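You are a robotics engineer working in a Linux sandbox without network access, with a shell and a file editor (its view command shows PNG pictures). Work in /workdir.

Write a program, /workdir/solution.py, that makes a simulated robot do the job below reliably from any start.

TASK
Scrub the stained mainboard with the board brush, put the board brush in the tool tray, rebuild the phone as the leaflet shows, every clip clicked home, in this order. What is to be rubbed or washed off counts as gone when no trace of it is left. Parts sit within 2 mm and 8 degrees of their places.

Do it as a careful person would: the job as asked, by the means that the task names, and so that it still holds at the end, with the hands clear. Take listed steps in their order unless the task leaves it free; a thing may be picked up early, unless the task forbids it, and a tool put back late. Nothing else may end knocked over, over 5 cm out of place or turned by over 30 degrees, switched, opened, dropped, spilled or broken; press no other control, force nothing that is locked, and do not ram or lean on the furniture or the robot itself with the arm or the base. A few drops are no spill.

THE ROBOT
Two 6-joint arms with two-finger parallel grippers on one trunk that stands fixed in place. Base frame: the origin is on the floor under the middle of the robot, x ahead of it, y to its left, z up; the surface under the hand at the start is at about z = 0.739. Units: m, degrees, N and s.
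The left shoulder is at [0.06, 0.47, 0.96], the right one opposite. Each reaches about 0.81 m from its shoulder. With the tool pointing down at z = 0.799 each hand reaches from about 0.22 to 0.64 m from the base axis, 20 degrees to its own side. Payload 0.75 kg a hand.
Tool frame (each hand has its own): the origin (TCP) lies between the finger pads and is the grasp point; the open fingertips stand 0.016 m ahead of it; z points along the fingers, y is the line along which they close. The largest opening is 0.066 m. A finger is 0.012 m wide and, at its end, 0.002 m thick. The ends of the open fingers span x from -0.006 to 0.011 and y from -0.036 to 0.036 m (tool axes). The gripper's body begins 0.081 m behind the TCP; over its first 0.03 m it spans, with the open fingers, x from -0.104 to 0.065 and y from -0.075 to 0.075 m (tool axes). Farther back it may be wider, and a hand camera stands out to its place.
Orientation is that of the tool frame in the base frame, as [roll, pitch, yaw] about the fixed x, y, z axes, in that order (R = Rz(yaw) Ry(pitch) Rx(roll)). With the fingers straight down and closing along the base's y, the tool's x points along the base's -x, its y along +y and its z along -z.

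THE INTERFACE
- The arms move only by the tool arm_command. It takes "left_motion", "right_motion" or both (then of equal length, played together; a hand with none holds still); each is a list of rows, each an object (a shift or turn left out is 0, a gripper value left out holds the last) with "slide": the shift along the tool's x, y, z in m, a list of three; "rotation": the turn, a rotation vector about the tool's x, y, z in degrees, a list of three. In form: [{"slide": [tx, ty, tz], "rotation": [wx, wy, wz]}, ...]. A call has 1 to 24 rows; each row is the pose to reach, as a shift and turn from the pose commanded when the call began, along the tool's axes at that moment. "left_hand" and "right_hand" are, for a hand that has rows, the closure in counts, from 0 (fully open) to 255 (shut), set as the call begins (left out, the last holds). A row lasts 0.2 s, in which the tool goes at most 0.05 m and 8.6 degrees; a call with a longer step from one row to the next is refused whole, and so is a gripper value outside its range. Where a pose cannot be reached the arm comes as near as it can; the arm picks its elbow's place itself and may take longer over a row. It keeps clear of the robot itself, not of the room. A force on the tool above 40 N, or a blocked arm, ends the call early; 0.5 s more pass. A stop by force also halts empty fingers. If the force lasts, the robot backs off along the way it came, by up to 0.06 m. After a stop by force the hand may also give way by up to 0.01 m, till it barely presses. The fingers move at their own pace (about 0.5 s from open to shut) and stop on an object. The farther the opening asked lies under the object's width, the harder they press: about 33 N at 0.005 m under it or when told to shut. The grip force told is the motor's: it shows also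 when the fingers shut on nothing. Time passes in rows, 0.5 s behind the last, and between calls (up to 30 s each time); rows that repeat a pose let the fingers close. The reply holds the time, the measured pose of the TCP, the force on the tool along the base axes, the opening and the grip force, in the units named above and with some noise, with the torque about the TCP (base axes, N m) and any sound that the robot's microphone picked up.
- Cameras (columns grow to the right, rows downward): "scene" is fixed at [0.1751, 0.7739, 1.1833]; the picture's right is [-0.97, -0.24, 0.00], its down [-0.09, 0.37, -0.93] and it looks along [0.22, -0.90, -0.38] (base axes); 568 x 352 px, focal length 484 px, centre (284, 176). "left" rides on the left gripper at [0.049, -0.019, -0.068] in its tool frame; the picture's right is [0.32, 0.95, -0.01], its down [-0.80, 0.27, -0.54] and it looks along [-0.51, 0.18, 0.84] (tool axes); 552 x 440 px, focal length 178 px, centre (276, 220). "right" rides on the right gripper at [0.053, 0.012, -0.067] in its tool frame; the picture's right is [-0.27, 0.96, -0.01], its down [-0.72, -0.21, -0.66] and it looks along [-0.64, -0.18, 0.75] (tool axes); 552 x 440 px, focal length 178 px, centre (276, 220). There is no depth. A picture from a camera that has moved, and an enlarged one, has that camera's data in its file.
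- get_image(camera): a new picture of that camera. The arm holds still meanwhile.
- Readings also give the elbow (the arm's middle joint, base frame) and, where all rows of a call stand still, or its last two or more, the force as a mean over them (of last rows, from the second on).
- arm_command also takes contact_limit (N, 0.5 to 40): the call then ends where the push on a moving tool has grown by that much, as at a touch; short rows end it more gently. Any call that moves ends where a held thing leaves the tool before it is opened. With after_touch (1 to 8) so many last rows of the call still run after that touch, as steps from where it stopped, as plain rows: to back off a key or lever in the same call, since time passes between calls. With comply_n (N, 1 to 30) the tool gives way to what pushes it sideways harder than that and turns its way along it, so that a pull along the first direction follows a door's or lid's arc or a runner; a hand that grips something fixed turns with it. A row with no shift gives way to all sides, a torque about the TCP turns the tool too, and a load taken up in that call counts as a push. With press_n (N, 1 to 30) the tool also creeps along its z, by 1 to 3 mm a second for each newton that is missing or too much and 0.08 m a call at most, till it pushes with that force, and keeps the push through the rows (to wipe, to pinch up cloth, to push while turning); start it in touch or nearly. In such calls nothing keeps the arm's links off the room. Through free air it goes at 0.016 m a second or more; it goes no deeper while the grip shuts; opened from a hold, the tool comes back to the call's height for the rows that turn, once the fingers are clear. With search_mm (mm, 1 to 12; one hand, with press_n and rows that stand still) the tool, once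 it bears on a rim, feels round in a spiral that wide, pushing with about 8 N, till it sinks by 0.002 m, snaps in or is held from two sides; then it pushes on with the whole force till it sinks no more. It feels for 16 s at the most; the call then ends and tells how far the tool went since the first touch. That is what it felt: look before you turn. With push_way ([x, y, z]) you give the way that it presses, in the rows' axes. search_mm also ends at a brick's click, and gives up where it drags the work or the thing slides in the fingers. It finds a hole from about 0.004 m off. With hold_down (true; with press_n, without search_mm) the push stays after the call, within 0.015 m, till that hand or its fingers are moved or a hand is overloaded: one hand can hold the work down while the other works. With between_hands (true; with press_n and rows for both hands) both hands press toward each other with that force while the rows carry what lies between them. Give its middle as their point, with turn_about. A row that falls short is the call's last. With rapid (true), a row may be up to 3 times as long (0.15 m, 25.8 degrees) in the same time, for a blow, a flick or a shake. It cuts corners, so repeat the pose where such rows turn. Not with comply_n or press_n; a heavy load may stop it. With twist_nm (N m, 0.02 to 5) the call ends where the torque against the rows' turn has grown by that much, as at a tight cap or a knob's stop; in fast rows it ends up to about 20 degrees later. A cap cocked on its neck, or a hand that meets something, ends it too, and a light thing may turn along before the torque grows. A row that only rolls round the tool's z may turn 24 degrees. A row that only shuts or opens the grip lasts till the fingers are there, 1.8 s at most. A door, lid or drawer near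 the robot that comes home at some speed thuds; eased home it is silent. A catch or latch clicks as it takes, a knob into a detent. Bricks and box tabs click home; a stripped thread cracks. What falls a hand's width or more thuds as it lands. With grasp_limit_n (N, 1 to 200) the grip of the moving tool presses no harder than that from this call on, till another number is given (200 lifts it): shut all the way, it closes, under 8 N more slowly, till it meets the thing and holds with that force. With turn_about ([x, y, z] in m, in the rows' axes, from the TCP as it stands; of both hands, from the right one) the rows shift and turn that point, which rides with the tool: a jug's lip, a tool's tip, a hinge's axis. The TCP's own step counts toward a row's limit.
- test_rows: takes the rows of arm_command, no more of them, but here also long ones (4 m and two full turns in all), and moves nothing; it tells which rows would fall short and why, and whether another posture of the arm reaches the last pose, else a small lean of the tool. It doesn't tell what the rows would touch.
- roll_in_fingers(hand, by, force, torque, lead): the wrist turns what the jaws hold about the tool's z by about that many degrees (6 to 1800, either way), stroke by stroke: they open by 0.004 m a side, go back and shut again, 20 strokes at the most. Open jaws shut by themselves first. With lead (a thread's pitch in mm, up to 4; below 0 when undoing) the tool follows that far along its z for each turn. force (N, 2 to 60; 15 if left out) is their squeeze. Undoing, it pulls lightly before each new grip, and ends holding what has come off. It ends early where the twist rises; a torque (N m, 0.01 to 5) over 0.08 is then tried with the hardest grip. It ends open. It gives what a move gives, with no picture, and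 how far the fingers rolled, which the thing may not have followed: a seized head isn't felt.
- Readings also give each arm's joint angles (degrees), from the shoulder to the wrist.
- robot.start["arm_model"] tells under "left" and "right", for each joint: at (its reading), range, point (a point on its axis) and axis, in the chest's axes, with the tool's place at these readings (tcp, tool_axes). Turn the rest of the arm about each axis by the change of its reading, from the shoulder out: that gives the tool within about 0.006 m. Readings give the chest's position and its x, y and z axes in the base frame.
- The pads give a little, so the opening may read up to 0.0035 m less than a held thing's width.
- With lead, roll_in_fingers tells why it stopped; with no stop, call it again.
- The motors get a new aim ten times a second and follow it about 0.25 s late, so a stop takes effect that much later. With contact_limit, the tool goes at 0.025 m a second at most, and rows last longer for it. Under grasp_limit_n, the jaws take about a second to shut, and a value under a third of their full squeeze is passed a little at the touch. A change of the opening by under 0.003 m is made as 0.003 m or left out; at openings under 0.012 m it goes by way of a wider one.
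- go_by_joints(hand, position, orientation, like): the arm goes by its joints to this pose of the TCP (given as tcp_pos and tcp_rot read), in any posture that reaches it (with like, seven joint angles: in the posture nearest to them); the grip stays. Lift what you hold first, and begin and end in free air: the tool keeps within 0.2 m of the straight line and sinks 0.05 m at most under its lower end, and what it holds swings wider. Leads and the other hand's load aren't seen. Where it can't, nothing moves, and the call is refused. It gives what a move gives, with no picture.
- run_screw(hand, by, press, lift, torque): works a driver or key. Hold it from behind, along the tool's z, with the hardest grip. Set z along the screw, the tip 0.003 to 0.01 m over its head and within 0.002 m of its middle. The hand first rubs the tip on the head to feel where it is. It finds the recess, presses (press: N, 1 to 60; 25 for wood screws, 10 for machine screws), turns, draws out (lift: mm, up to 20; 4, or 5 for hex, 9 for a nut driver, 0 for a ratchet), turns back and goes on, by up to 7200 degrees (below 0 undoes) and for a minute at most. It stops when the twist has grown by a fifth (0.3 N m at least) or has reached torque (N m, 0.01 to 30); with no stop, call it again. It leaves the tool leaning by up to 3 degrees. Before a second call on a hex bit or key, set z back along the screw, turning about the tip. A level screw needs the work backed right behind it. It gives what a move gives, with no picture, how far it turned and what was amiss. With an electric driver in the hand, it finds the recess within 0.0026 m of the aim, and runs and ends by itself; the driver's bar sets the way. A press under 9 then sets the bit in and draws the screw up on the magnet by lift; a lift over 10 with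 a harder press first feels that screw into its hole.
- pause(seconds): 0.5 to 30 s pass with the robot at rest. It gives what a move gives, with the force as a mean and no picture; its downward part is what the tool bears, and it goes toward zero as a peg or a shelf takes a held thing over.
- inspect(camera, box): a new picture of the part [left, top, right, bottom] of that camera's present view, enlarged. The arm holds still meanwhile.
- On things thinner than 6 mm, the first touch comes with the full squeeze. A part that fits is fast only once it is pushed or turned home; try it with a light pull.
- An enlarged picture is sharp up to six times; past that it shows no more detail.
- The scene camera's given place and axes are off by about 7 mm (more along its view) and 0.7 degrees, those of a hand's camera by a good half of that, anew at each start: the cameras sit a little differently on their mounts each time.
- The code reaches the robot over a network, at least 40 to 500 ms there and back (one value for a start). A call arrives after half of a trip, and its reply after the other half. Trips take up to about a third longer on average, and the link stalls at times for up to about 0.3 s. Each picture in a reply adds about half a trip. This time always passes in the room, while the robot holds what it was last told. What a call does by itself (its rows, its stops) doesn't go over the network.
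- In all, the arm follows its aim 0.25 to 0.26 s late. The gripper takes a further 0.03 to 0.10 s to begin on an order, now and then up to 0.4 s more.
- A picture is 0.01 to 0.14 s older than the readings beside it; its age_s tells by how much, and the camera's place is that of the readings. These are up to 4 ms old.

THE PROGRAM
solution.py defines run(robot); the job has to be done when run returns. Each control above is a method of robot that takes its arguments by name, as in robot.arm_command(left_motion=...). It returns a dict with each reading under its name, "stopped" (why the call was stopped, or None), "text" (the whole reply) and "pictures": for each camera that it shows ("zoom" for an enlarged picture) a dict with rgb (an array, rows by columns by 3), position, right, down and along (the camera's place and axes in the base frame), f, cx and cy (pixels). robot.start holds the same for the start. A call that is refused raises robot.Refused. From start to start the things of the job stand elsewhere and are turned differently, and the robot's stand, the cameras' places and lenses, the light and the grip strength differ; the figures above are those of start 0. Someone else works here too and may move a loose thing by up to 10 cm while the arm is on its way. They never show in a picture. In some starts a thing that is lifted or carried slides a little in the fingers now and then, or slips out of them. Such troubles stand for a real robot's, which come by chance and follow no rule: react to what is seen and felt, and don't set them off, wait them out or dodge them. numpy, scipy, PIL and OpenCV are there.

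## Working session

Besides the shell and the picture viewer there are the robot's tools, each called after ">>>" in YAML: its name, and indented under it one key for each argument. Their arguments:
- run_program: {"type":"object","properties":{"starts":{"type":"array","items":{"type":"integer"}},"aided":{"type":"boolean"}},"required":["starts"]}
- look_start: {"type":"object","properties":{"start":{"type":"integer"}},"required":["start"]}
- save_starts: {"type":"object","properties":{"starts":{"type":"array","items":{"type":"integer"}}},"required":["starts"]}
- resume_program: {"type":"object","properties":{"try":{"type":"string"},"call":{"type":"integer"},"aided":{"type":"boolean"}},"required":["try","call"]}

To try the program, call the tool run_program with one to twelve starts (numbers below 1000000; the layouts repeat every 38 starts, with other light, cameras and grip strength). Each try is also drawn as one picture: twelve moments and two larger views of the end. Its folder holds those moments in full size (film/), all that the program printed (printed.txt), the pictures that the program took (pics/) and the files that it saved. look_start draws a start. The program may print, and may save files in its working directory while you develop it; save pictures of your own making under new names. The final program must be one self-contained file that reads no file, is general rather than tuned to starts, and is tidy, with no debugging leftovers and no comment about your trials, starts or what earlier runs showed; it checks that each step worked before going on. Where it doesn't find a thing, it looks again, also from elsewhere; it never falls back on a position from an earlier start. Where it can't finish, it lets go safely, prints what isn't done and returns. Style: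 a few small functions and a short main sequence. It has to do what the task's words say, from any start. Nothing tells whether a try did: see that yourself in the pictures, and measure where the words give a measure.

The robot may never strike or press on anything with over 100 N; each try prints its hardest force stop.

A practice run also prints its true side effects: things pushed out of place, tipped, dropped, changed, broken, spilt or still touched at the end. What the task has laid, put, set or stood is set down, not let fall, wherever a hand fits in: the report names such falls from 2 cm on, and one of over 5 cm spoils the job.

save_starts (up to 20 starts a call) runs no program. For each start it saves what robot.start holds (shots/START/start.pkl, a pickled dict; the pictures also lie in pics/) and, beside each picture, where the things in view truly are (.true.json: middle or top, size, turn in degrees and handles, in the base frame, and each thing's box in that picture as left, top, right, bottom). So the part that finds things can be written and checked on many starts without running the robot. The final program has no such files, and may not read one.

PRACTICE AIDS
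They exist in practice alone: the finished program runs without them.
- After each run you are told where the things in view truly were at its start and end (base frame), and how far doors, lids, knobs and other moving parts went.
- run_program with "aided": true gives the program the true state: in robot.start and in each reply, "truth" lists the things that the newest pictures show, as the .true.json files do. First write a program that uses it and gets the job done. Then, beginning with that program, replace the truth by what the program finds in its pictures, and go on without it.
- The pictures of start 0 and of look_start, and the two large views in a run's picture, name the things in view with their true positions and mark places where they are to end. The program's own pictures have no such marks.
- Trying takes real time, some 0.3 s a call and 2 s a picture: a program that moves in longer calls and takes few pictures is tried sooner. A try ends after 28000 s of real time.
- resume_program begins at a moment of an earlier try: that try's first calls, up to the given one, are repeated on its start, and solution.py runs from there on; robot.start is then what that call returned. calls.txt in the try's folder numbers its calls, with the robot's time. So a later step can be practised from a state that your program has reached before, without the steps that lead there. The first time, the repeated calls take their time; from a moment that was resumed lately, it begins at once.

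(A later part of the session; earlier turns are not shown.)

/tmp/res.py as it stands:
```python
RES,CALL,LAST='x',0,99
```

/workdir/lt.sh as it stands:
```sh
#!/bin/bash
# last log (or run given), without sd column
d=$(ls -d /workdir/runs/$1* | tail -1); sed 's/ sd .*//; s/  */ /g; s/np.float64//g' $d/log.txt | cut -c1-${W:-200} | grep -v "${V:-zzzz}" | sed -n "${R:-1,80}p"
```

```bash
cd /workdir; V='steer\| fit \|cal \|rub\|INSPECT\|before\|hover\|CHECK' R=8,130 W=190 ./lt.sh 037_start36
```

```text
[285 341s] TEXT ['stopped in row 4 (left hand): the held thing left the tool; the commanded pose is now the measured one']
[285 341s] TROUBLE stopped in row 4 (left hand): the held thing left the tool; the commanded pose is now the measured one
[295 349s] tray [346.45 -93.35 748.35] [ 63. 249.] 12
[301 359s] plan board brush right direct [-251. 20.] [-258. 20.] 13 cost 2.1
[326 389s] opening 10.0 of 13.0, rose 20.1
[339 403s] tray [347.01 -93.03 748.35] [ 62. 250.] 12
[360 436s] plan selfie camera left direct [-12. 10.] [-105. 10.] 7.85 cost 0.3
[377 456s] opening 7.2 of 7.8, rose 19.5
[392 469s] TROUBLE the selfie camera is not to be seen in the fingers
[405 486s] plan selfie camera left direct [-105. 10.] [-105. 10.] 7.85 cost 0.3
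[422 508s] opening 6.9 of 7.8, rose 21.7
[425 508s] TROUBLE the selfie camera is not to be seen in the fingers
[437 527s] plan selfie camera left direct [-90. 10.] [-105. 10.] 7.85 cost 0.4
[454 549s] opening 7.0 of 7.8, rose 19.7
[457 549s] TROUBLE the selfie camera is not to be seen in the fingers
[475 585s] plan coin motor left direct [-60. -15.] [-76. -15.] 9.8 cost 1.1
[493 606s] opening 9.0 of 9.8, rose 19.7
[568 660s] misfit coin motor 1 [-0.09 -3.43 1.58 2.87 -0.84 -0.06] [-62.9 -24.1 2. 154. ] tilt 23
[591 683s] press [-45. 12.] [-0.48 -0.05 0.05] [-1.24 1.3 -0.58] 2:0.0/6 7:-0.1/12 12:-0.2/12 17:-0.2/17 22:-0.4/21 27:-0.5/24 32:-0.6/29
[601 691s] misfit coin motor 2 [-0.47 -2.41 1.04 -4.64 -2.05 -0.23] [-65.1 -23.7 3. 156. ] tilt 17
[613 712s] plan earpiece left direct [-80. 10.] [-105. 10.] 13.8 cost 1.2
[630 734s] opening 13.3 of 13.8, rose 21.9
[696 782s] misfit earpiece 2 [ 0.02 0.13 -0. -1.69 -1.2 0.95] [-67.3 -7.7 3. -0. ] tilt 0
[730 819s] press [-45. 12.] [-1.1 0.47 -0.35] [-2.23 1.79 -0.85] 2:-0.3/5 7:-0.4/8 12:-0.5/13 17:-0.5/16 22:-0.8/22 27:-0.8/24 32:-0.9/28
[740 827s] misfit earpiece 2 [-0.26 0.24 0.18 -0.41 3.81 0.2 ] [-67.3 -7.7 3. -0. ] tilt 0
[752 850s] plan wide camera left direct [-37. 5.] [-15. 5.] 10.75 cost 0.3
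[772 876s] opening 10.1 of 10.8, rose 20.9
[827 919s] misfit wide camera 2 [ 0.03 0.23 1.18 -1.23 0.95 1.06] [ -47.7 23.5 4. -180. ] tilt 0
[844 936s] TEXT ['heard: snap']
[844 936s] press [-45. 12.] [ 0.34 -0.36 0.62] [-0.33 0.08 -0.38] 2:0.5/7 7:0.2/10 12:-0.4/14CLICK
[854 944s] misfit wide camera 2 [ 0.21 -0.36 0.15 -2.19 0. -0.23] [ -47.8 21.7 3. -179. ] tilt 0
[866 968s] plan main camera left direct [-66. 5.] [-15. 5.] 12.7 cost 2.7
[884 991s] opening 12.2 of 12.7, rose 22.3
[917 1017s] misfit main camera 2 [ 0.19 -0.08 1.01 0.43 0.72 -0.57] [-63.3 21.4 4. 180. ] tilt 0
[938 1039s] TEXT ['heard: snap']
[938 1039s] press [-45. 12.] [-0.73 0.14 0.63] [-1.39 1.23 -1.06] 2:0.6/6 7:0.2/9 12:-0.2/14 17:-1.1/18CLICK
[948 1047s] misfit main camera 2 [-0.27 -0.06 0.26 0.67 0.67 -0.62] [-63.3 21.4 3. 180. ] tilt 0
[954 1056s] plan stained mainboard left direct [9. 0.] [-15. 0.] 33.0 cost 2.9
[972 1077s] opening 32.1 of 33.0, rose 20.8
[1038 1128s] misfit stained mainboard 2 [ 0.12 -0.15 0.27 0.11 -0.08 0.05] [-29.1 0.5 3. -1. ] tilt 0
[1057 1148s] press [-30. 12.] [-0.18 -0.28 0.83] [-0.77 0.5 0.46] 2:0.9/6 7:0.8/9 12:0.7/14 17:0.6/17 22:0.5/20 27:0.4/25 32:0.6/28 37:0.5/31
[1067 1156s] misfit stained mainboard 2 [ 0.13 0.01 0.42 -0.03 0.5 0.18] [-29.1 -0. 3. -0. ] tilt 0
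[1086 1183s] plan loudspeaker left direct [ 34. -15.] [-195. -15.] 20.0 cost 3.6
[1103 1206s] opening 19.2 of 20.0, rose 21.8
[1175 1267s] misfit loudspeaker 2 [-0.02 -0.3 1.32 -0.87 0.8 -0.04] [ 63.5 18. 4. -180. ] tilt 0
[1199 1296s] TEXT ['heard: snap']
[1199 1296s] press [-45. 20.] [-0.36 0.8 0.6 ] [-1.18 1.81 -1.1 ] 2:0.6/5 7:0.3/9 12:0.2/13 17:0.0/16 22:-1.1/20CLICK
[1209 1304s] misfit loudspeaker 2 [-0.1 0.12 -0.12 -0.2 0.32 0.63] [ 63.5 18. 3. -180. ] tilt 0
[1228 1331s] plan charging board left direct [24. 10.] [-15. 10.] 19.85 cost 5.7
[1247 1356s] opening 19.1 of 19.9, rose 21.9
[1297 1395s] misfit charging board 2 [ 0.11 -0.3 0.03 -0.04 -1.06 -1.41] [ 63.1 -15.2 3. -2. ] tilt 0
[1318 1418s] press [-60. 12.] [ 0.39 -0.21 0.59] [0.02 0.05 0.04] 2:0.7/5 7:0.3/9 12:0.3/12 17:0.2/16 22:0.1/21 27:0.1/24 32:0.0/29
[1328 1426s] misfit charging board 2 [ 0.28 0.17 -0.2 -0.21 -0.12 -0.76] [ 62.1 -13.4 3. -1. ] tilt 0
[1350 1458s] plan flat battery right STOP [81. 15.] [75. 15.] 55.2 cost 5.0
[1367 1480s] opening 54.3 of 55.2, rose 24.5
[1386 1501s] plan flat battery left direct [-104. -10.] [ 74. -10.] 55.2 cost 3.8
[1406 1530s] TEXT ['stopped in row 6 (left hand): the held thing left the tool; the commanded pose is now the measured one']
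[1406 1530s] TROUBLE stopped in row 6 (left hand): the held thing left the tool; the commanded pose is now the measured one
[1422 1545s] plan flat battery left direct [76. 10.] [-106. 10.] 55.2 cost 4.1
[1438 1568s] opening 54.3 of 55.2, rose 20.8
[1555 1660s] misfit flat battery 2 [-0.16 0.18 2.02 -0.53 -1.13 -0.52] [13.3 4.6 3. -1. ] tilt 0
[1595 1703s] press [-45. 12.] [-0.31 -0.51 7.19] [-4.36 3.27 -1.08] 2:5.3/4 7:-0.0/6 12:-0.2/11 17:-0.4/14 22:-0.6/19 27:-0.7/22 32:-1.1/27
[1605 1711s] misfit flat battery 2 [ 0.18 1.13 -0.01 -0.01 0.14 0.03] [12.9 5.8 3. -0. ] tilt 0
[1627 1741s] plan link ribbon right direct [-266. 20.] [75. 20.] 6 cost 3.3
[1644 1764s] opening 5.1 of 6.0, rose 18.5
[1678 1790s] misfit link ribbon 2 [ 0.23 -0.08 1.86 -0.53 -0.05 -0.65] [ 25.7 -28. 8. 180. ] tilt 0
[1696 1813s] TEXT ['heard: snap']
[1696 1813s] press [-30. 12.] [-0.18 0.04 1.56] [-0.51 0.64 0.6 ] 2:1.6/5 7:1.4/10 12:0.6/12CLICK
[1706 1821s] misfit link ribbon 2 [ 0.63 -0.24 0.11 -1.63 0.19 -0.95] [ 26.2 -28.2 6. 179. ] tilt 0
[1728 1854s] plan board shield right STOP [-2. 5.] [90. 5.] 32.4 cost 4.9
[1745 1876s] opening 31.9 of 32.4, rose 18.5
[1746 1881s] TEXT ['stopped in row 17 (right hand): the held thing left the tool; the commanded pose is now the measured one']
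[1746 1881s] TROUBLE stopped in row 17 (right hand): the held thing left the tool; the commanded pose is now the measured one
[1781 1917s] plan board shield left STOP [4. 5.] [-48. -15.] 42.8 cost 5.5
[1807 1947s] opening 42.1 of 42.8, rose 21.6
[1818 1961s] plan board shield left direct [-138. 0.] [-15. 0.] 32.4 cost 0.8
[1835 1982s] opening 31.7 of 32.4, rose 20.8
[1899 2034s] misfit board shield 2 [-0.46 -0.3 1.96 0.8 0.4 0.47] [-42.4 0. 8. -0. ] tilt 0
[1919 2055s] TEXT ['heard: snap']
[1919 2055s] press [-45. 12.] [-0.11 0.13 1.66] [-0.69 0.9 0.18] 2:1.7/6 7:1.5/9 12:1.3/14 17:0.6/18 22:0.6/22 27:0.2/23CLICK
[1929 2063s] misfit board shield 2 [-0.27 -0.38 1.19 1.15 -0.68 5.82] [-41.2 -1.4 6. 6. ] tilt 2
[2223 2396s] Traceback (most recent call last):
 File "solution.py", line 1934, in run
 try: main(DEBUG.wrap(robot))
 ~~~~^^^^^^^^^^^^^^^^^^^
 File "solution.py", line 1930, in main
 try: persist(b,f,p)
 ~~~~~~~^^^^^^^
 File "solution.py", line 1673, in persist
 return step(bench, *arguments)
 File "solution.py", line 1744, in install
 carry = take(bench, part, [phone.pose @ seat for seat in part.seats])
 File "solution.py", line 1623, in take
 bench.locate(item)
 ~~~~~~~~~~~~^^^^^^
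 File "solution.py", line 1573, in locate
 raise Lost(f"the {item.name} is nowhere to be seen")
<run_path>.Lost: the fingerprint sensor is nowhere to be seen
```

```bash
cd /workdir && ls && wc -l src/*.py
```

```text
a3.py
a4.py
a5.py
b1.py
b10.py
b2.py
b3.py
b4.py
b5.py
b6.py
b7.py
b8.py
b9.py
ba.py
d36.py
ed.py
f1.py
f2.py
geo.py
kin.py
lg.py
lib0.py
lib1.py
lt.sh
m1.py
m2.py
mk.sh
mont.py
off.py
parts0.py
pg.py
pics
rs.sh
runs
shots
solution.py
src
src_ctx4
st.py
start0
t1.py
t10.py
t11.py
t12.py
t13.py
t14.py
t15.py
t2.py
t3.py
t4.py
t5.py
t6.py
t7.py
t8.py
t9.py
truth.py
v
x1.py
x10.py
x2.py
x3.py
x4.py
x5.py
x6.py
x7.py
x8.py
x9.py
x_common.py
x_hand.py
  127 src/a_math.py
  226 src/b_shapes.py
  383 src/c_vision.py
   59 src/d_parts.py
  263 src/e_arm.py
  146 src/f_plan.py
  208 src/g_hand.py
  200 src/h_bench.py
  144 src/i_job.py
  147 src/z_debug.py
 1903 total
```

```bash
cd /workdir && cat src/i_job.py && cat x10.py && cat rs.sh && cat lt.sh
```

```text
# ----------------------------------------------------------------- the job

TRIES = 3


def take(bench, item, goals):
    """Get an item into a hand that can bring it to one of the goals. Gives that carry."""
    for _ in range(10):
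        bench.locate(item)
        if tilt(item.pose) > 12:
            carry, direct = plan_turn(bench, item, bench.stops(item)), False
        else:
            carry = plan_carry(bench, item, goals)
            if carry.cost > 3:
                carry = plan_carry(bench, item, goals, bench.stops(item))
            direct = carry.goal < len(goals)
        if carry.arm is None:
            raise Trouble(f"no arm can carry the {item.name} to its place")
        DEBUG.say("plan", item.name, carry.arm.side, "direct" if direct else "STOP", np.round(hand_angles(carry.start)),
                  np.round(hand_angles(carry.end)), carry.width, "cost %.1f" % carry.cost)
        bench.use(carry.arm)
        if pick(item, carry) and direct:
            check_load(carry.arm)
            return carry
        if direct:
            raise Trouble(f"the {item.name} sits askew in the fingers")
        set_down(carry.arm, carry.end, bench.belief.table)
    raise Trouble(f"the {item.name} does not come to lie the right way")


def recover(bench):
    """After a step that failed: get the working hand empty and into free air."""
    arm = bench.arm
    if arm is None:
        return
    item = arm.load
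    if item and arm.opening > 2 and "left the tool" not in str(arm.reply["stopped"]):
        arm.rise(8)
        arm.swing(in_reach(arm, aloft(arm, arm.tool), 30))
        ends = bench.stops(item) @ inv(level(item.place)) @ arm.tool
        cost = effort(bench, ends)[bench.arms.index(arm)]
        for k in np.argsort(cost)[:np.isfinite(cost).sum()]:
            if route(arm, arm.tool, aloft(arm, ends[k])):
                return set_down(arm, ends[k], bench.belief.table)
    if item:
        arm.load = None
        bench.belief.put(item, raised(item.place, bench.belief.table + TRAY - item.foot), np.full(6, 10))
    arm.grip(min(66, arm.opening + 6))
    arm.rise(max(10, bench.belief.table + 60 - arm.tip[2]), pace=8)
    arm.swing(in_reach(arm, raised(arm.tool, 10), 30))


def persist(bench, step, *arguments):
    """Try a step till it works."""
    for attempt in range(TRIES):
        try:
            if attempt:
                recover(bench)
            return step(bench, *arguments)
        except Trouble as trouble:
            DEBUG.say("TROUBLE", trouble)
            if attempt == TRIES - 1:
                raise


def stains(arm, board, T):
    """Look at the board past the brush from two sides. Gives the points of it that are brown."""
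    points = []
    for side in (-30, 30):
        travel(arm, viewpoint(arm, T, apply(board.pose, BOARD_MIDDLE), side))
        if look(arm, board, within=8, hiding=[arm.load]):
            image, shown = top_view(arm.view, inv(arm.eye) @ board.pose @ pose(2.5 * Z), 33, 0.5)
            red, green, blue = cv2.split(np.log(image))
            grid = np.dstack(np.meshgrid(*2 * [np.arange(-33, 33, 0.5)]))
            open_board = np.all([board.shape.label(grid + shift) == 1 for shift in disc(3)[::4]], 0)
            brown = shown & open_board & (green > blue + 0.3) & (abs(red - green - 0.17) < 0.22)
            points.append(grid[cv2.blur(np.float32(brown), (5, 5)) > 0.5])
    DEBUG.say("stains", [len(p) for p in points])
    if not points:
        raise Trouble(f"the {board.name} is not where it was")
    return np.concatenate(points)


def scrub(bench, board):
    """Brush the board till no stain shows, and lay the brush back."""
    brush = bench.brush
    bench.locate(board)
    middle = apply(board.pose, BOARD_MIDDLE)
    yaw = heading(min((middle - shoulder for shoulder in SHOULDER.values()), key=norm))
    carry = take(bench, brush, [pose(middle, yaw * Z) @ inv(BRISTLES)])
    stains(carry.arm, board, carry.end)
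    spot, width = BOARD_MIDDLE, 26
    for _ in range(4):
        rub(carry.arm, pose(apply(board.pose, spot), yaw * Z), width)
        left = stains(carry.arm, board, carry.end)
        if not len(left):
            return set_down(carry.arm, carry.start, bench.belief.table)
        spot, width = np.r_[left.mean(0), spot[2]], 14
    raise Trouble(f"the stain does not come off the {board.name}")


def stow(bench, brush):
    """Put the brush in the tool tray."""
    brush.grips, brush.waist = HANDLE_GRIPS, 8
    tray, _ = bench.find_tool_tray()
    carry = take(bench, brush, [tray @ pose(y * Y, yaw * Z) for y in (-5, 0, 5) for yaw in (0, 180)])
    set_down(carry.arm, carry.end, tray[2, 3])
    tray, size = bench.find_tool_tray()
    bench.locate(brush)
    if (abs(apply(inv(tray) @ brush.pose, brush.shape.corners())) > [*size / 2, 8]).any():
        raise Trouble(f"the {brush.name} does not lie in the tool tray")


def misfit(bench, part, seat):
    """Look at a part in the phone. Gives how far it is from its seat: across, in height, and in degrees."""
    arm, phone, T = bench.arm, bench.phone, bench.arm.tool
    bench.belief.put(part, phone.pose @ raised(seat, 0.5), [1, 1, 1.5, 3, 3, 2])
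    found = 0
    for side in (-20, 20):
        travel(arm, viewpoint(arm, aloft(arm, T, 55 + part.shape.radius / 2), part.middle, side), opening=66)
        look(arm, phone, within=4, hiding=[part])
        found += look(arm, part, within=4) > 0
    error = as_vector(inv(phone.pose @ seat) @ part.pose)
    DEBUG.say("misfit", part.name, found, error, *DEBUG.rel(part.name))
    return error if found == 2 else np.full(6, np.inf)


def install(bench, part):
    phone = bench.phone
    carry = take(bench, part, [phone.pose @ seat for seat in part.seats])
    seat = part.seats[carry.goal]
    lay_in(carry.arm, phone, seat)
    error = misfit(bench, part, seat)
    for button in part.buttons or [(0, -6) if "mainb" in part.name else (0, 0)]:
        point = apply(phone.pose @ seat, [*button, part.shape.tops[part.shape.label(np.array(button, float))]])
        arm, T = press_pose(bench, point)
        aim = tied(T, phone)
        examine(bench.use(arm), phone, T)
        press(arm, aim())
        bench.belief.loosen(phone.slot, [.5, .5, 0, 0, 0, .4])
        misfit(bench, part, seat)
    phone.shape = Shape(phone.shape.prisms + moved(part.shape.prisms, seat))

import traceback,glob
def resumed(robot):
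    """the checkpoint whose arms stand like the robot's now"""
    for f in sorted(glob.glob('/workdir/runs/%s/ck*.pkl'%RES)):
        if f.endswith('ck%d.pkl'%CALL): return DEBUG.restore(robot,f)
def refresh(b):
    b.belief.lasting=[0,*b.arms[0].slot,*b.arms[1].slot]
    new=phone_parts()
    for p,n in zip(b.parts,new):
        for k,v in n.__dict__.items():
            if k not in ('pose','hand','slot','clutter','misses'): setattr(p,k,v)
def main(robot):
    if robot.start['time_s']>1: b,k0=resumed(robot);refresh(b)
    else: b,k0=Bench(robot),0;b.get_bearings()
    steps=[(scrub,b.parts[5]),(stow,b.brush)]+[(install,p) for p in b.parts]
    for k,(f,p) in list(enumerate(steps))[k0:]:
        DEBUG.checkpoint((b,k),'%d %s cpu %d'%(k,p.name,time.process_time()))
        if k>LAST: return
        try: persist(b,f,p)
        except Trouble: recover(b)
    DEBUG.checkpoint((b,99),'end')
def run(robot):
    try: main(DEBUG.wrap(robot))
    except Exception: say(traceback.format_exc()[-900:])
#!/bin/bash
# rs.sh TRY CALL LAST [extra.py]: build solution.py that resumes from that checkpoint
echo "RES,CALL,LAST='$1',$2,${3:-99}" > /tmp/res.py; /workdir/mk.sh x_common.py /tmp/res.py x10.py $4
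#!/bin/bash
# last log (or run given), without sd column
d=$(ls -d /workdir/runs/$1* | tail -1); sed 's/ sd .*//; s/  */ /g; s/np.float64//g' $d/log.txt | cut -c1-${W:-200} | grep -v "${V:-zzzz}" | sed -n "${R:-1,80}p"
```

```bash
cd /workdir && cat src/g_hand.py && cat src/d_parts.py
```

```text
# ---------------------------------------------------------------- handling

def travel(arm, T, **options):
    """Bring the tool to a pose over the things on the table."""
    start, end = aloft(arm, arm.tool), aloft(arm, T)
    path = route(arm, start, end)
    if path:
        return arm.go(start, *path, T, **options)
    if arm.load:
        raise Trouble(f"the wrist cannot turn the {arm.load.name} that far")
    arm.go(in_reach(arm, aloft(arm, start, 130)))
    arm.swing(in_reach(arm, aloft(arm, end, 130)))
    arm.go(end, T, **options)


def overlook(arm, point, distance, turn=0, least_lean=0):
    """A tool pose that points at the point from this high over it, leaning as little as the arm's reach allows."""
    yaw = heading(point - SHOULDER[arm.side])
    options = np.array([hand_pose(point, yaw, lean) @ spin(turn * Z) @ pose([-8, 0, -distance / np.cos(np.radians(lean))])
                        for lean in range(least_lean, 55, 5)])
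    return in_reach(arm, options[np.argmin(strain(arm, options) + np.arange(len(options)) / 4)], 30)


def viewpoint(arm, T, point, side):
    """A tool pose turned like T, from which the camera sees the point past the fingers, so many degrees to one side."""
    T = aloft(arm, T)
    eye, ray = (T @ arm.mount)[:3, 3], T[:3, :3] @ np.tan(np.radians([-12, side, 45]))
    return in_reach(arm, pose(point - eye - ray * (point - eye)[2] / ray[2]) @ T, 30)


def look(arm, thing, **options):
    arm.snap(thing.middle, 2 * thing.shape.radius + 16 + 2 * options.get("within", 0))
    return arm.see(thing, **options)


def follow(arm, thing):
    """Look at a thing again, trusting this view most for where it lies across."""
    arm.belief.loosen(thing.slot, [.4, .4, .1, 0, 0, .2])
    look(arm, thing)


def examine(arm, thing, T):
    """Measure where a thing is from two sides, with the hand turned as in T."""
    for side, within in ((-20, 12), (20, 5)):
        travel(arm, viewpoint(arm, T, apply(T, TIP), side), opening=None if arm.load else 66)
        if thing.shape.radius > 60:
            arm.snap(apply(T, TIP), 100)
        if not look(arm, thing, within=within, hiding=[arm.load] if arm.load else []):
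            raise Trouble(f"the {thing.name} is not where it was")


def tied(T, thing):
    """A function that gives the pose T, shifted and turned about the vertical as the thing has been since."""
    then = thing.pose
    return lambda: pose(thing.pose[:3, 3], heading((thing.pose @ inv(then))[:, 0]) * Z) @ pose(-then[:3, 3]) @ T


def pick(item, carry):
    """Pinch an item as planned, and lift it. Tells whether the fingers have it squarely."""
    arm, width, grasp = carry.arm, carry.width, tied(carry.start, item)
    pads = TIP + np.c_[box(10, width), np.zeros(4)]
    examine(arm, item, grasp())
    item.misses.append(inv(item.pose) @ grasp())
    above = 3 + apply(item.pose, item.shape.points)[:, 2].max() - apply(grasp(), BLADE_END)[:, 2].min()
    arm.go(aloft(arm, grasp()), raised(grasp(), above + 2), opening=width + 8)
    follow(arm, item)
    arm.steer(raised(grasp(), above), pads, 0.9, 2, 15)
    arm.rise(apply(grasp(), TIP)[2] - arm.tip[2] + 0.5, pace=4)
    if item.foot < arm.belief.table + TRAY + 3 and apply(grasp(), BLADE_END)[:, 2].min() < item.foot + 2.5:
        arm.push(6, arm.tool)
        arm.push(0.5, arm.tool)
    else:
        arm.steer(grasp(), pads, 1.3, 0.5 + item.roughness[2], 10)
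    follow(arm, item)
    held, height = inv(arm.tool) @ item.pose, arm.tip[2]
    DEBUG.say("before", as_vector(inv(grasp()) @ arm.tool), arm.force)
    arm.grip(0, 6, grasp_limit_n=15)
    if arm.opening < 0.5 * min(width, 12):
        raise Trouble(f"the fingers missed the {item.name}")
    arm.belief.put(item, held, [1, 1, .3, 1, 1, 2], arm)
    arm.load = item
    look(arm, item)
    arm.rise(20)
    DEBUG.say("opening %.1f of %.1f, rose %.1f" % (arm.opening, width, arm.tip[2] - height))
    if arm.tip[2] < height + 14.5:
        arm.rise(height - arm.tip[2], pace=4)
        let_go(arm, item.place, np.full(6, 3))
        raise Trouble(f"the {item.name} does not come away freely")
    item.misses.clear()
    return abs(arm.opening + 0.7 - width) < (1.5 if item.small else 3.5)


def check_load(arm):
    """Measure how the load sits in the fingers, where it may have slid."""
    for doubt in (0.3, 3):
        arm.belief.loosen(arm.load.slot, doubt * np.array([1, 1, 1, 4, 4, 1]))
        if look(arm, arm.load, least=0.3 if arm.load.roughness.any() else 0.45, within=3 * int(doubt)):
            return
    raise Trouble(f"the {arm.load.name} is not to be seen in the fingers")


def let_go(arm, T, doubt):
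    """Open the fingers a little, expect their load at T, and draw them up."""
    item, arm.load = arm.load, None
    arm.belief.put(item, T, doubt)
    arm.grip(arm.opening + 6)
    arm.rise(15)


def set_down(arm, T, floor):
    """Bring the load to the tool pose T, or as near as keeps it and the fingers just off the floor, and let it go."""
    item = arm.load
    lowest = apply(T, np.r_[apply(item.pose, item.shape.hull), BLADE_END])[:, 2].min()
    T = raised(T, max(0, floor + 0.5 - lowest))
    travel(arm, raised(T, 8))
    arm.steer(raised(T, 6), [TIP], 3, 2, 5)
    arm.rise(apply(T, TIP)[2] - arm.tip[2], pace=3)
    let_go(arm, raised(item.place, floor - item.foot), [2, 2, 1, 3, 3, 3])


def rub(arm, spot, width):
    """Stroke the held brush to and fro along the x of the pose spot, working across this width."""
    held = inv(arm.load.pose @ BRISTLES)
    T = spot @ pose(-width / 2 * Y) @ held
    travel(arm, raised(T, 10), opening=0, grasp_limit_n=200)
    arm.steer(raised(T, 6), [TIP], 1.5, 2, 6)
    arm.rise(-9, pace=3)
    arm.push(3, arm.tool)
    spot = raised(spot, arm.tip[2] - apply(T, TIP)[2])
    floor = arm.tip[2] - 3
    strokes = [spot @ pose([9 * (-1) ** k, y, 0]) @ held
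               for k, y in enumerate(np.arange(-width / 2 - 2, width / 2 + 4, 0.5).clip(-width / 2, width / 2 + 1))]
    for k in range(0, len(strokes), 7):
        arm.go(*strokes[k:k + 7], pace=7, force=3)
        DEBUG.say("  rub", apply(inv(spot) @ arm.load.place, BRISTLES[:3, 3]), arm.force, arm.opening)
        if arm.tip[2] < floor or arm.opening < 5:
            raise Trouble(f"the {arm.load.name} gives way in the fingers")
    arm.rise(12, pace=4)
    check_load(arm)


def lay_in(arm, phone, seat):
    """Hold the load just over its seat in the phone and let it go."""
    part = arm.load

    def over(gap):
        T = seat @ inv(part.pose)
        points = np.vstack([apply(T, Fingers(arm.opening + wider).outline()) for wider in (0, 3, 6)]
                           + [apply(seat, part.shape.hull)])
        return phone.pose @ raised(T, gap + max(1, -phone.shape.clearance(points, 1.5)))

    def check():
        arm.snap(apply(phone.pose @ seat, [0, 0, 0]), 120)
        check_load(arm)
        arm.belief.loosen(phone.slot, [.2, .2, 0, 0, 0, .15])
        arm.see(phone, hiding=[part])

    arm.belief.loosen(phone.slot, [.5, .5, 0, 0, 0, .4])
    examine(arm, phone, over(20))
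    arm.go(over(15), over(6))
    check()
    for _ in range(4):
        corners = apply(part.pose, part.shape.corners())
        arm.steer(over(1.3), corners, 0.2, 0.7)
        check()
        miss = apply(part.place, part.shape.corners()) - apply(phone.pose @ seat, part.shape.corners())
        DEBUG.say("hover", as_vector(inv(phone.pose @ seat) @ part.place), arm.force)
        if abs(miss[:, :2]).max() < 0.35:
            break
    let_go(arm, phone.pose @ raised(seat, 1), [.7, .7, 1.5, 3, 3, 2])


def press_pose(bench, point):
    """The arm and the tool pose that best bring a corner of the shut fingers to a point of the phone."""
    options = np.array([hand_pose(point, yaw, lean) @ pose([-5.8 * np.sign(lean), 0, 0.2])
                        for yaw in range(0, 360, 15) for lean in (-20, -12, 12, 16, 20, 25, 30, 35, 40, 45, 50)])
    cost = effort(bench, options)
    for row, arm in zip(cost, bench.arms):
        row += strain(arm, raised(options, -30)) + 0.5 * (arm is not bench.arm)
    for a, k in zip(*np.unravel_index(np.argsort(cost, None), cost.shape)):
        fingers = apply(inv(bench.phone.pose) @ options[k], Fingers(0.5).outline())
        if np.isfinite(cost[a, k]) and bench.phone.shape.clearance(fingers, 1.5) > 0.3:
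            return bench.arms[a], options[k]
    raise Trouble("no fingertip gets to the clip")


def press(arm, T):
    """Set the fingertip down at the pose T and bear down till something clicks or the push is as hard as clips need."""
    travel(arm, raised(T, 9), opening=0)
    for _ in range(5):
        arm.steer(raised(T, 4), [TIP], 0.6, 1, 15)
        arm.rise(-5, pace=3)
        if norm((arm.tip - apply(T, TIP))[:2]) < 1.3:
            break
        arm.rise(4)
    touch, clicks, out = arm.tool, arm.clicks, []
    for force in range(2, 50, 5):
        before = arm.clicks
        arm.push(force, touch)
        out.append("%d:%.1f/%d%s" % (force, (arm.tip - apply(T, TIP))[2], arm.force[2], "CLICK" * (arm.clicks - before)))
        if norm(arm.force) > 29 or arm.clicks > clicks:
            break
    DEBUG.say("press", np.round(hand_angles(T)), apply(touch, TIP) - apply(T, TIP), arm.tip - apply(T, TIP), *out)
    arm.push(0, touch)
    arm.rise(12, pace=5)
    return arm.clicks > clicks


class Item(Thing):
    """A thing to be carried.

    grips: middle, direction and width of the places to pinch it, and what speaks against each;
    waist: at what height it is pinched; depth: how far under that the fingertips reach.
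    """

    def __init__(self, name, fold, grips, waist, depth):
        super().__init__(name, Shape(PRISMS[name]), fold)
        self.grips, self.waist, self.depth = grips, waist, depth
        self.small, self.thin = self.shape.radius < 12, depth > waist
        self.clutter, self.misses = None, []


class Part(Item):
    """A part of the phone, with its place in the frame and the points where it is pressed till it clicks."""

    def __init__(self, name, seat, *description, buttons=()):
        super().__init__(name, *description)
        self.seats, self.buttons = [pose(seat, 360 * k / self.fold * Z) for k in range(self.fold)], buttons


def across(length, width):
    return [(0, 0, 0, width, 0), (0, 0, 90, length, 0)]


def square(width):
    return across(width, width) + [(0, 0, yaw, 1.4 * width, 3) for yaw in (45, 135)]


def around(diameter):
    return [(0, 0, yaw, diameter, 0) for yaw in range(0, 180, 15)]


HEAD_GRIP, HANDLE_GRIPS = [(75, 0, 0, 10.2, 0)], [(x, 0, 0, 13, abs(x + 15) / 60) for x in (-55, -15, 10, 45)]


def phone_parts():
    """The parts in the order of the leaflet."""
    middle = [(0, 0)]
    return [
        Part("selfie camera", (-67, 6.5, FLOOR), 4, square(7.85), 2.4, 1.4, buttons=middle),
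        Part("coin motor", (-67, -24, FLOOR), 24, around(9.8), 2.2, 1.8),
        Part("earpiece", (-67, -8, FLOOR), 2, across(7.4, 13.8), 2.2, 1.4),
        Part("wide camera", (-48, 22, FLOOR), 4, square(10.75), 2.4, 1.8, buttons=middle),
        Part("main camera", (-63.5, 22, FLOOR), 4, square(12.7), 2.4, 1.8, buttons=middle),
        Part("stained mainboard", (-29.65, 0, FLOOR), 1, [(-12.85, -7, 90, 33, 0), (-20, -9.45, 0, 45.5, 4)], 1.5, 3),
        Part("loudspeaker", (62.7, 18.4, FLOOR), 2, across(20, 26.6), 2.4, 1.8, buttons=middle),
        Part("charging board", (62.8, -14.3, FLOOR), 1, across(19.85, 34.85), 1.5, 3),
        Part("flat battery", (13.25, 4.1, FLOOR), 1, [(x, 0, 0, 55.2, (x / 20) ** 2) for x in (0, -14, 14, -28, 28)], 2.3, 2),
        Part("link ribbon", (26.2, -28.4, FLOOR + 2.6), 2, [(0, 0, 0, 6, 0)], 0.9, 2.4, buttons=middle),
        Part("board shield", (-42, 0, FLOOR + 2.9), 1, [(0, -6, 90, 32.4, 0), (-7, -8.45, 0, 42.8, 4)], 0.5, 2.7,
             buttons=[(-2, -6)]),
        Part("fingerprint sensor", (-35.6, 0, FLOOR + 4.1), 24, around(11.6), 1.2, 3, buttons=middle),
        Part("back cover", (0, 0, 8.8), 1, [(-53, -10, 0, 49.4, 0), (-58.6, 0, 90, 33.4, 0.5)], 1.1, 2.9,
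             buttons=[(0, 0), (55, 0), (-58, -8)]),
        Part("camera bezel", (-55.6, 21.8, 10.4), 2, across(33.9, 19), 1.1, 2.6, buttons=middle)]
```

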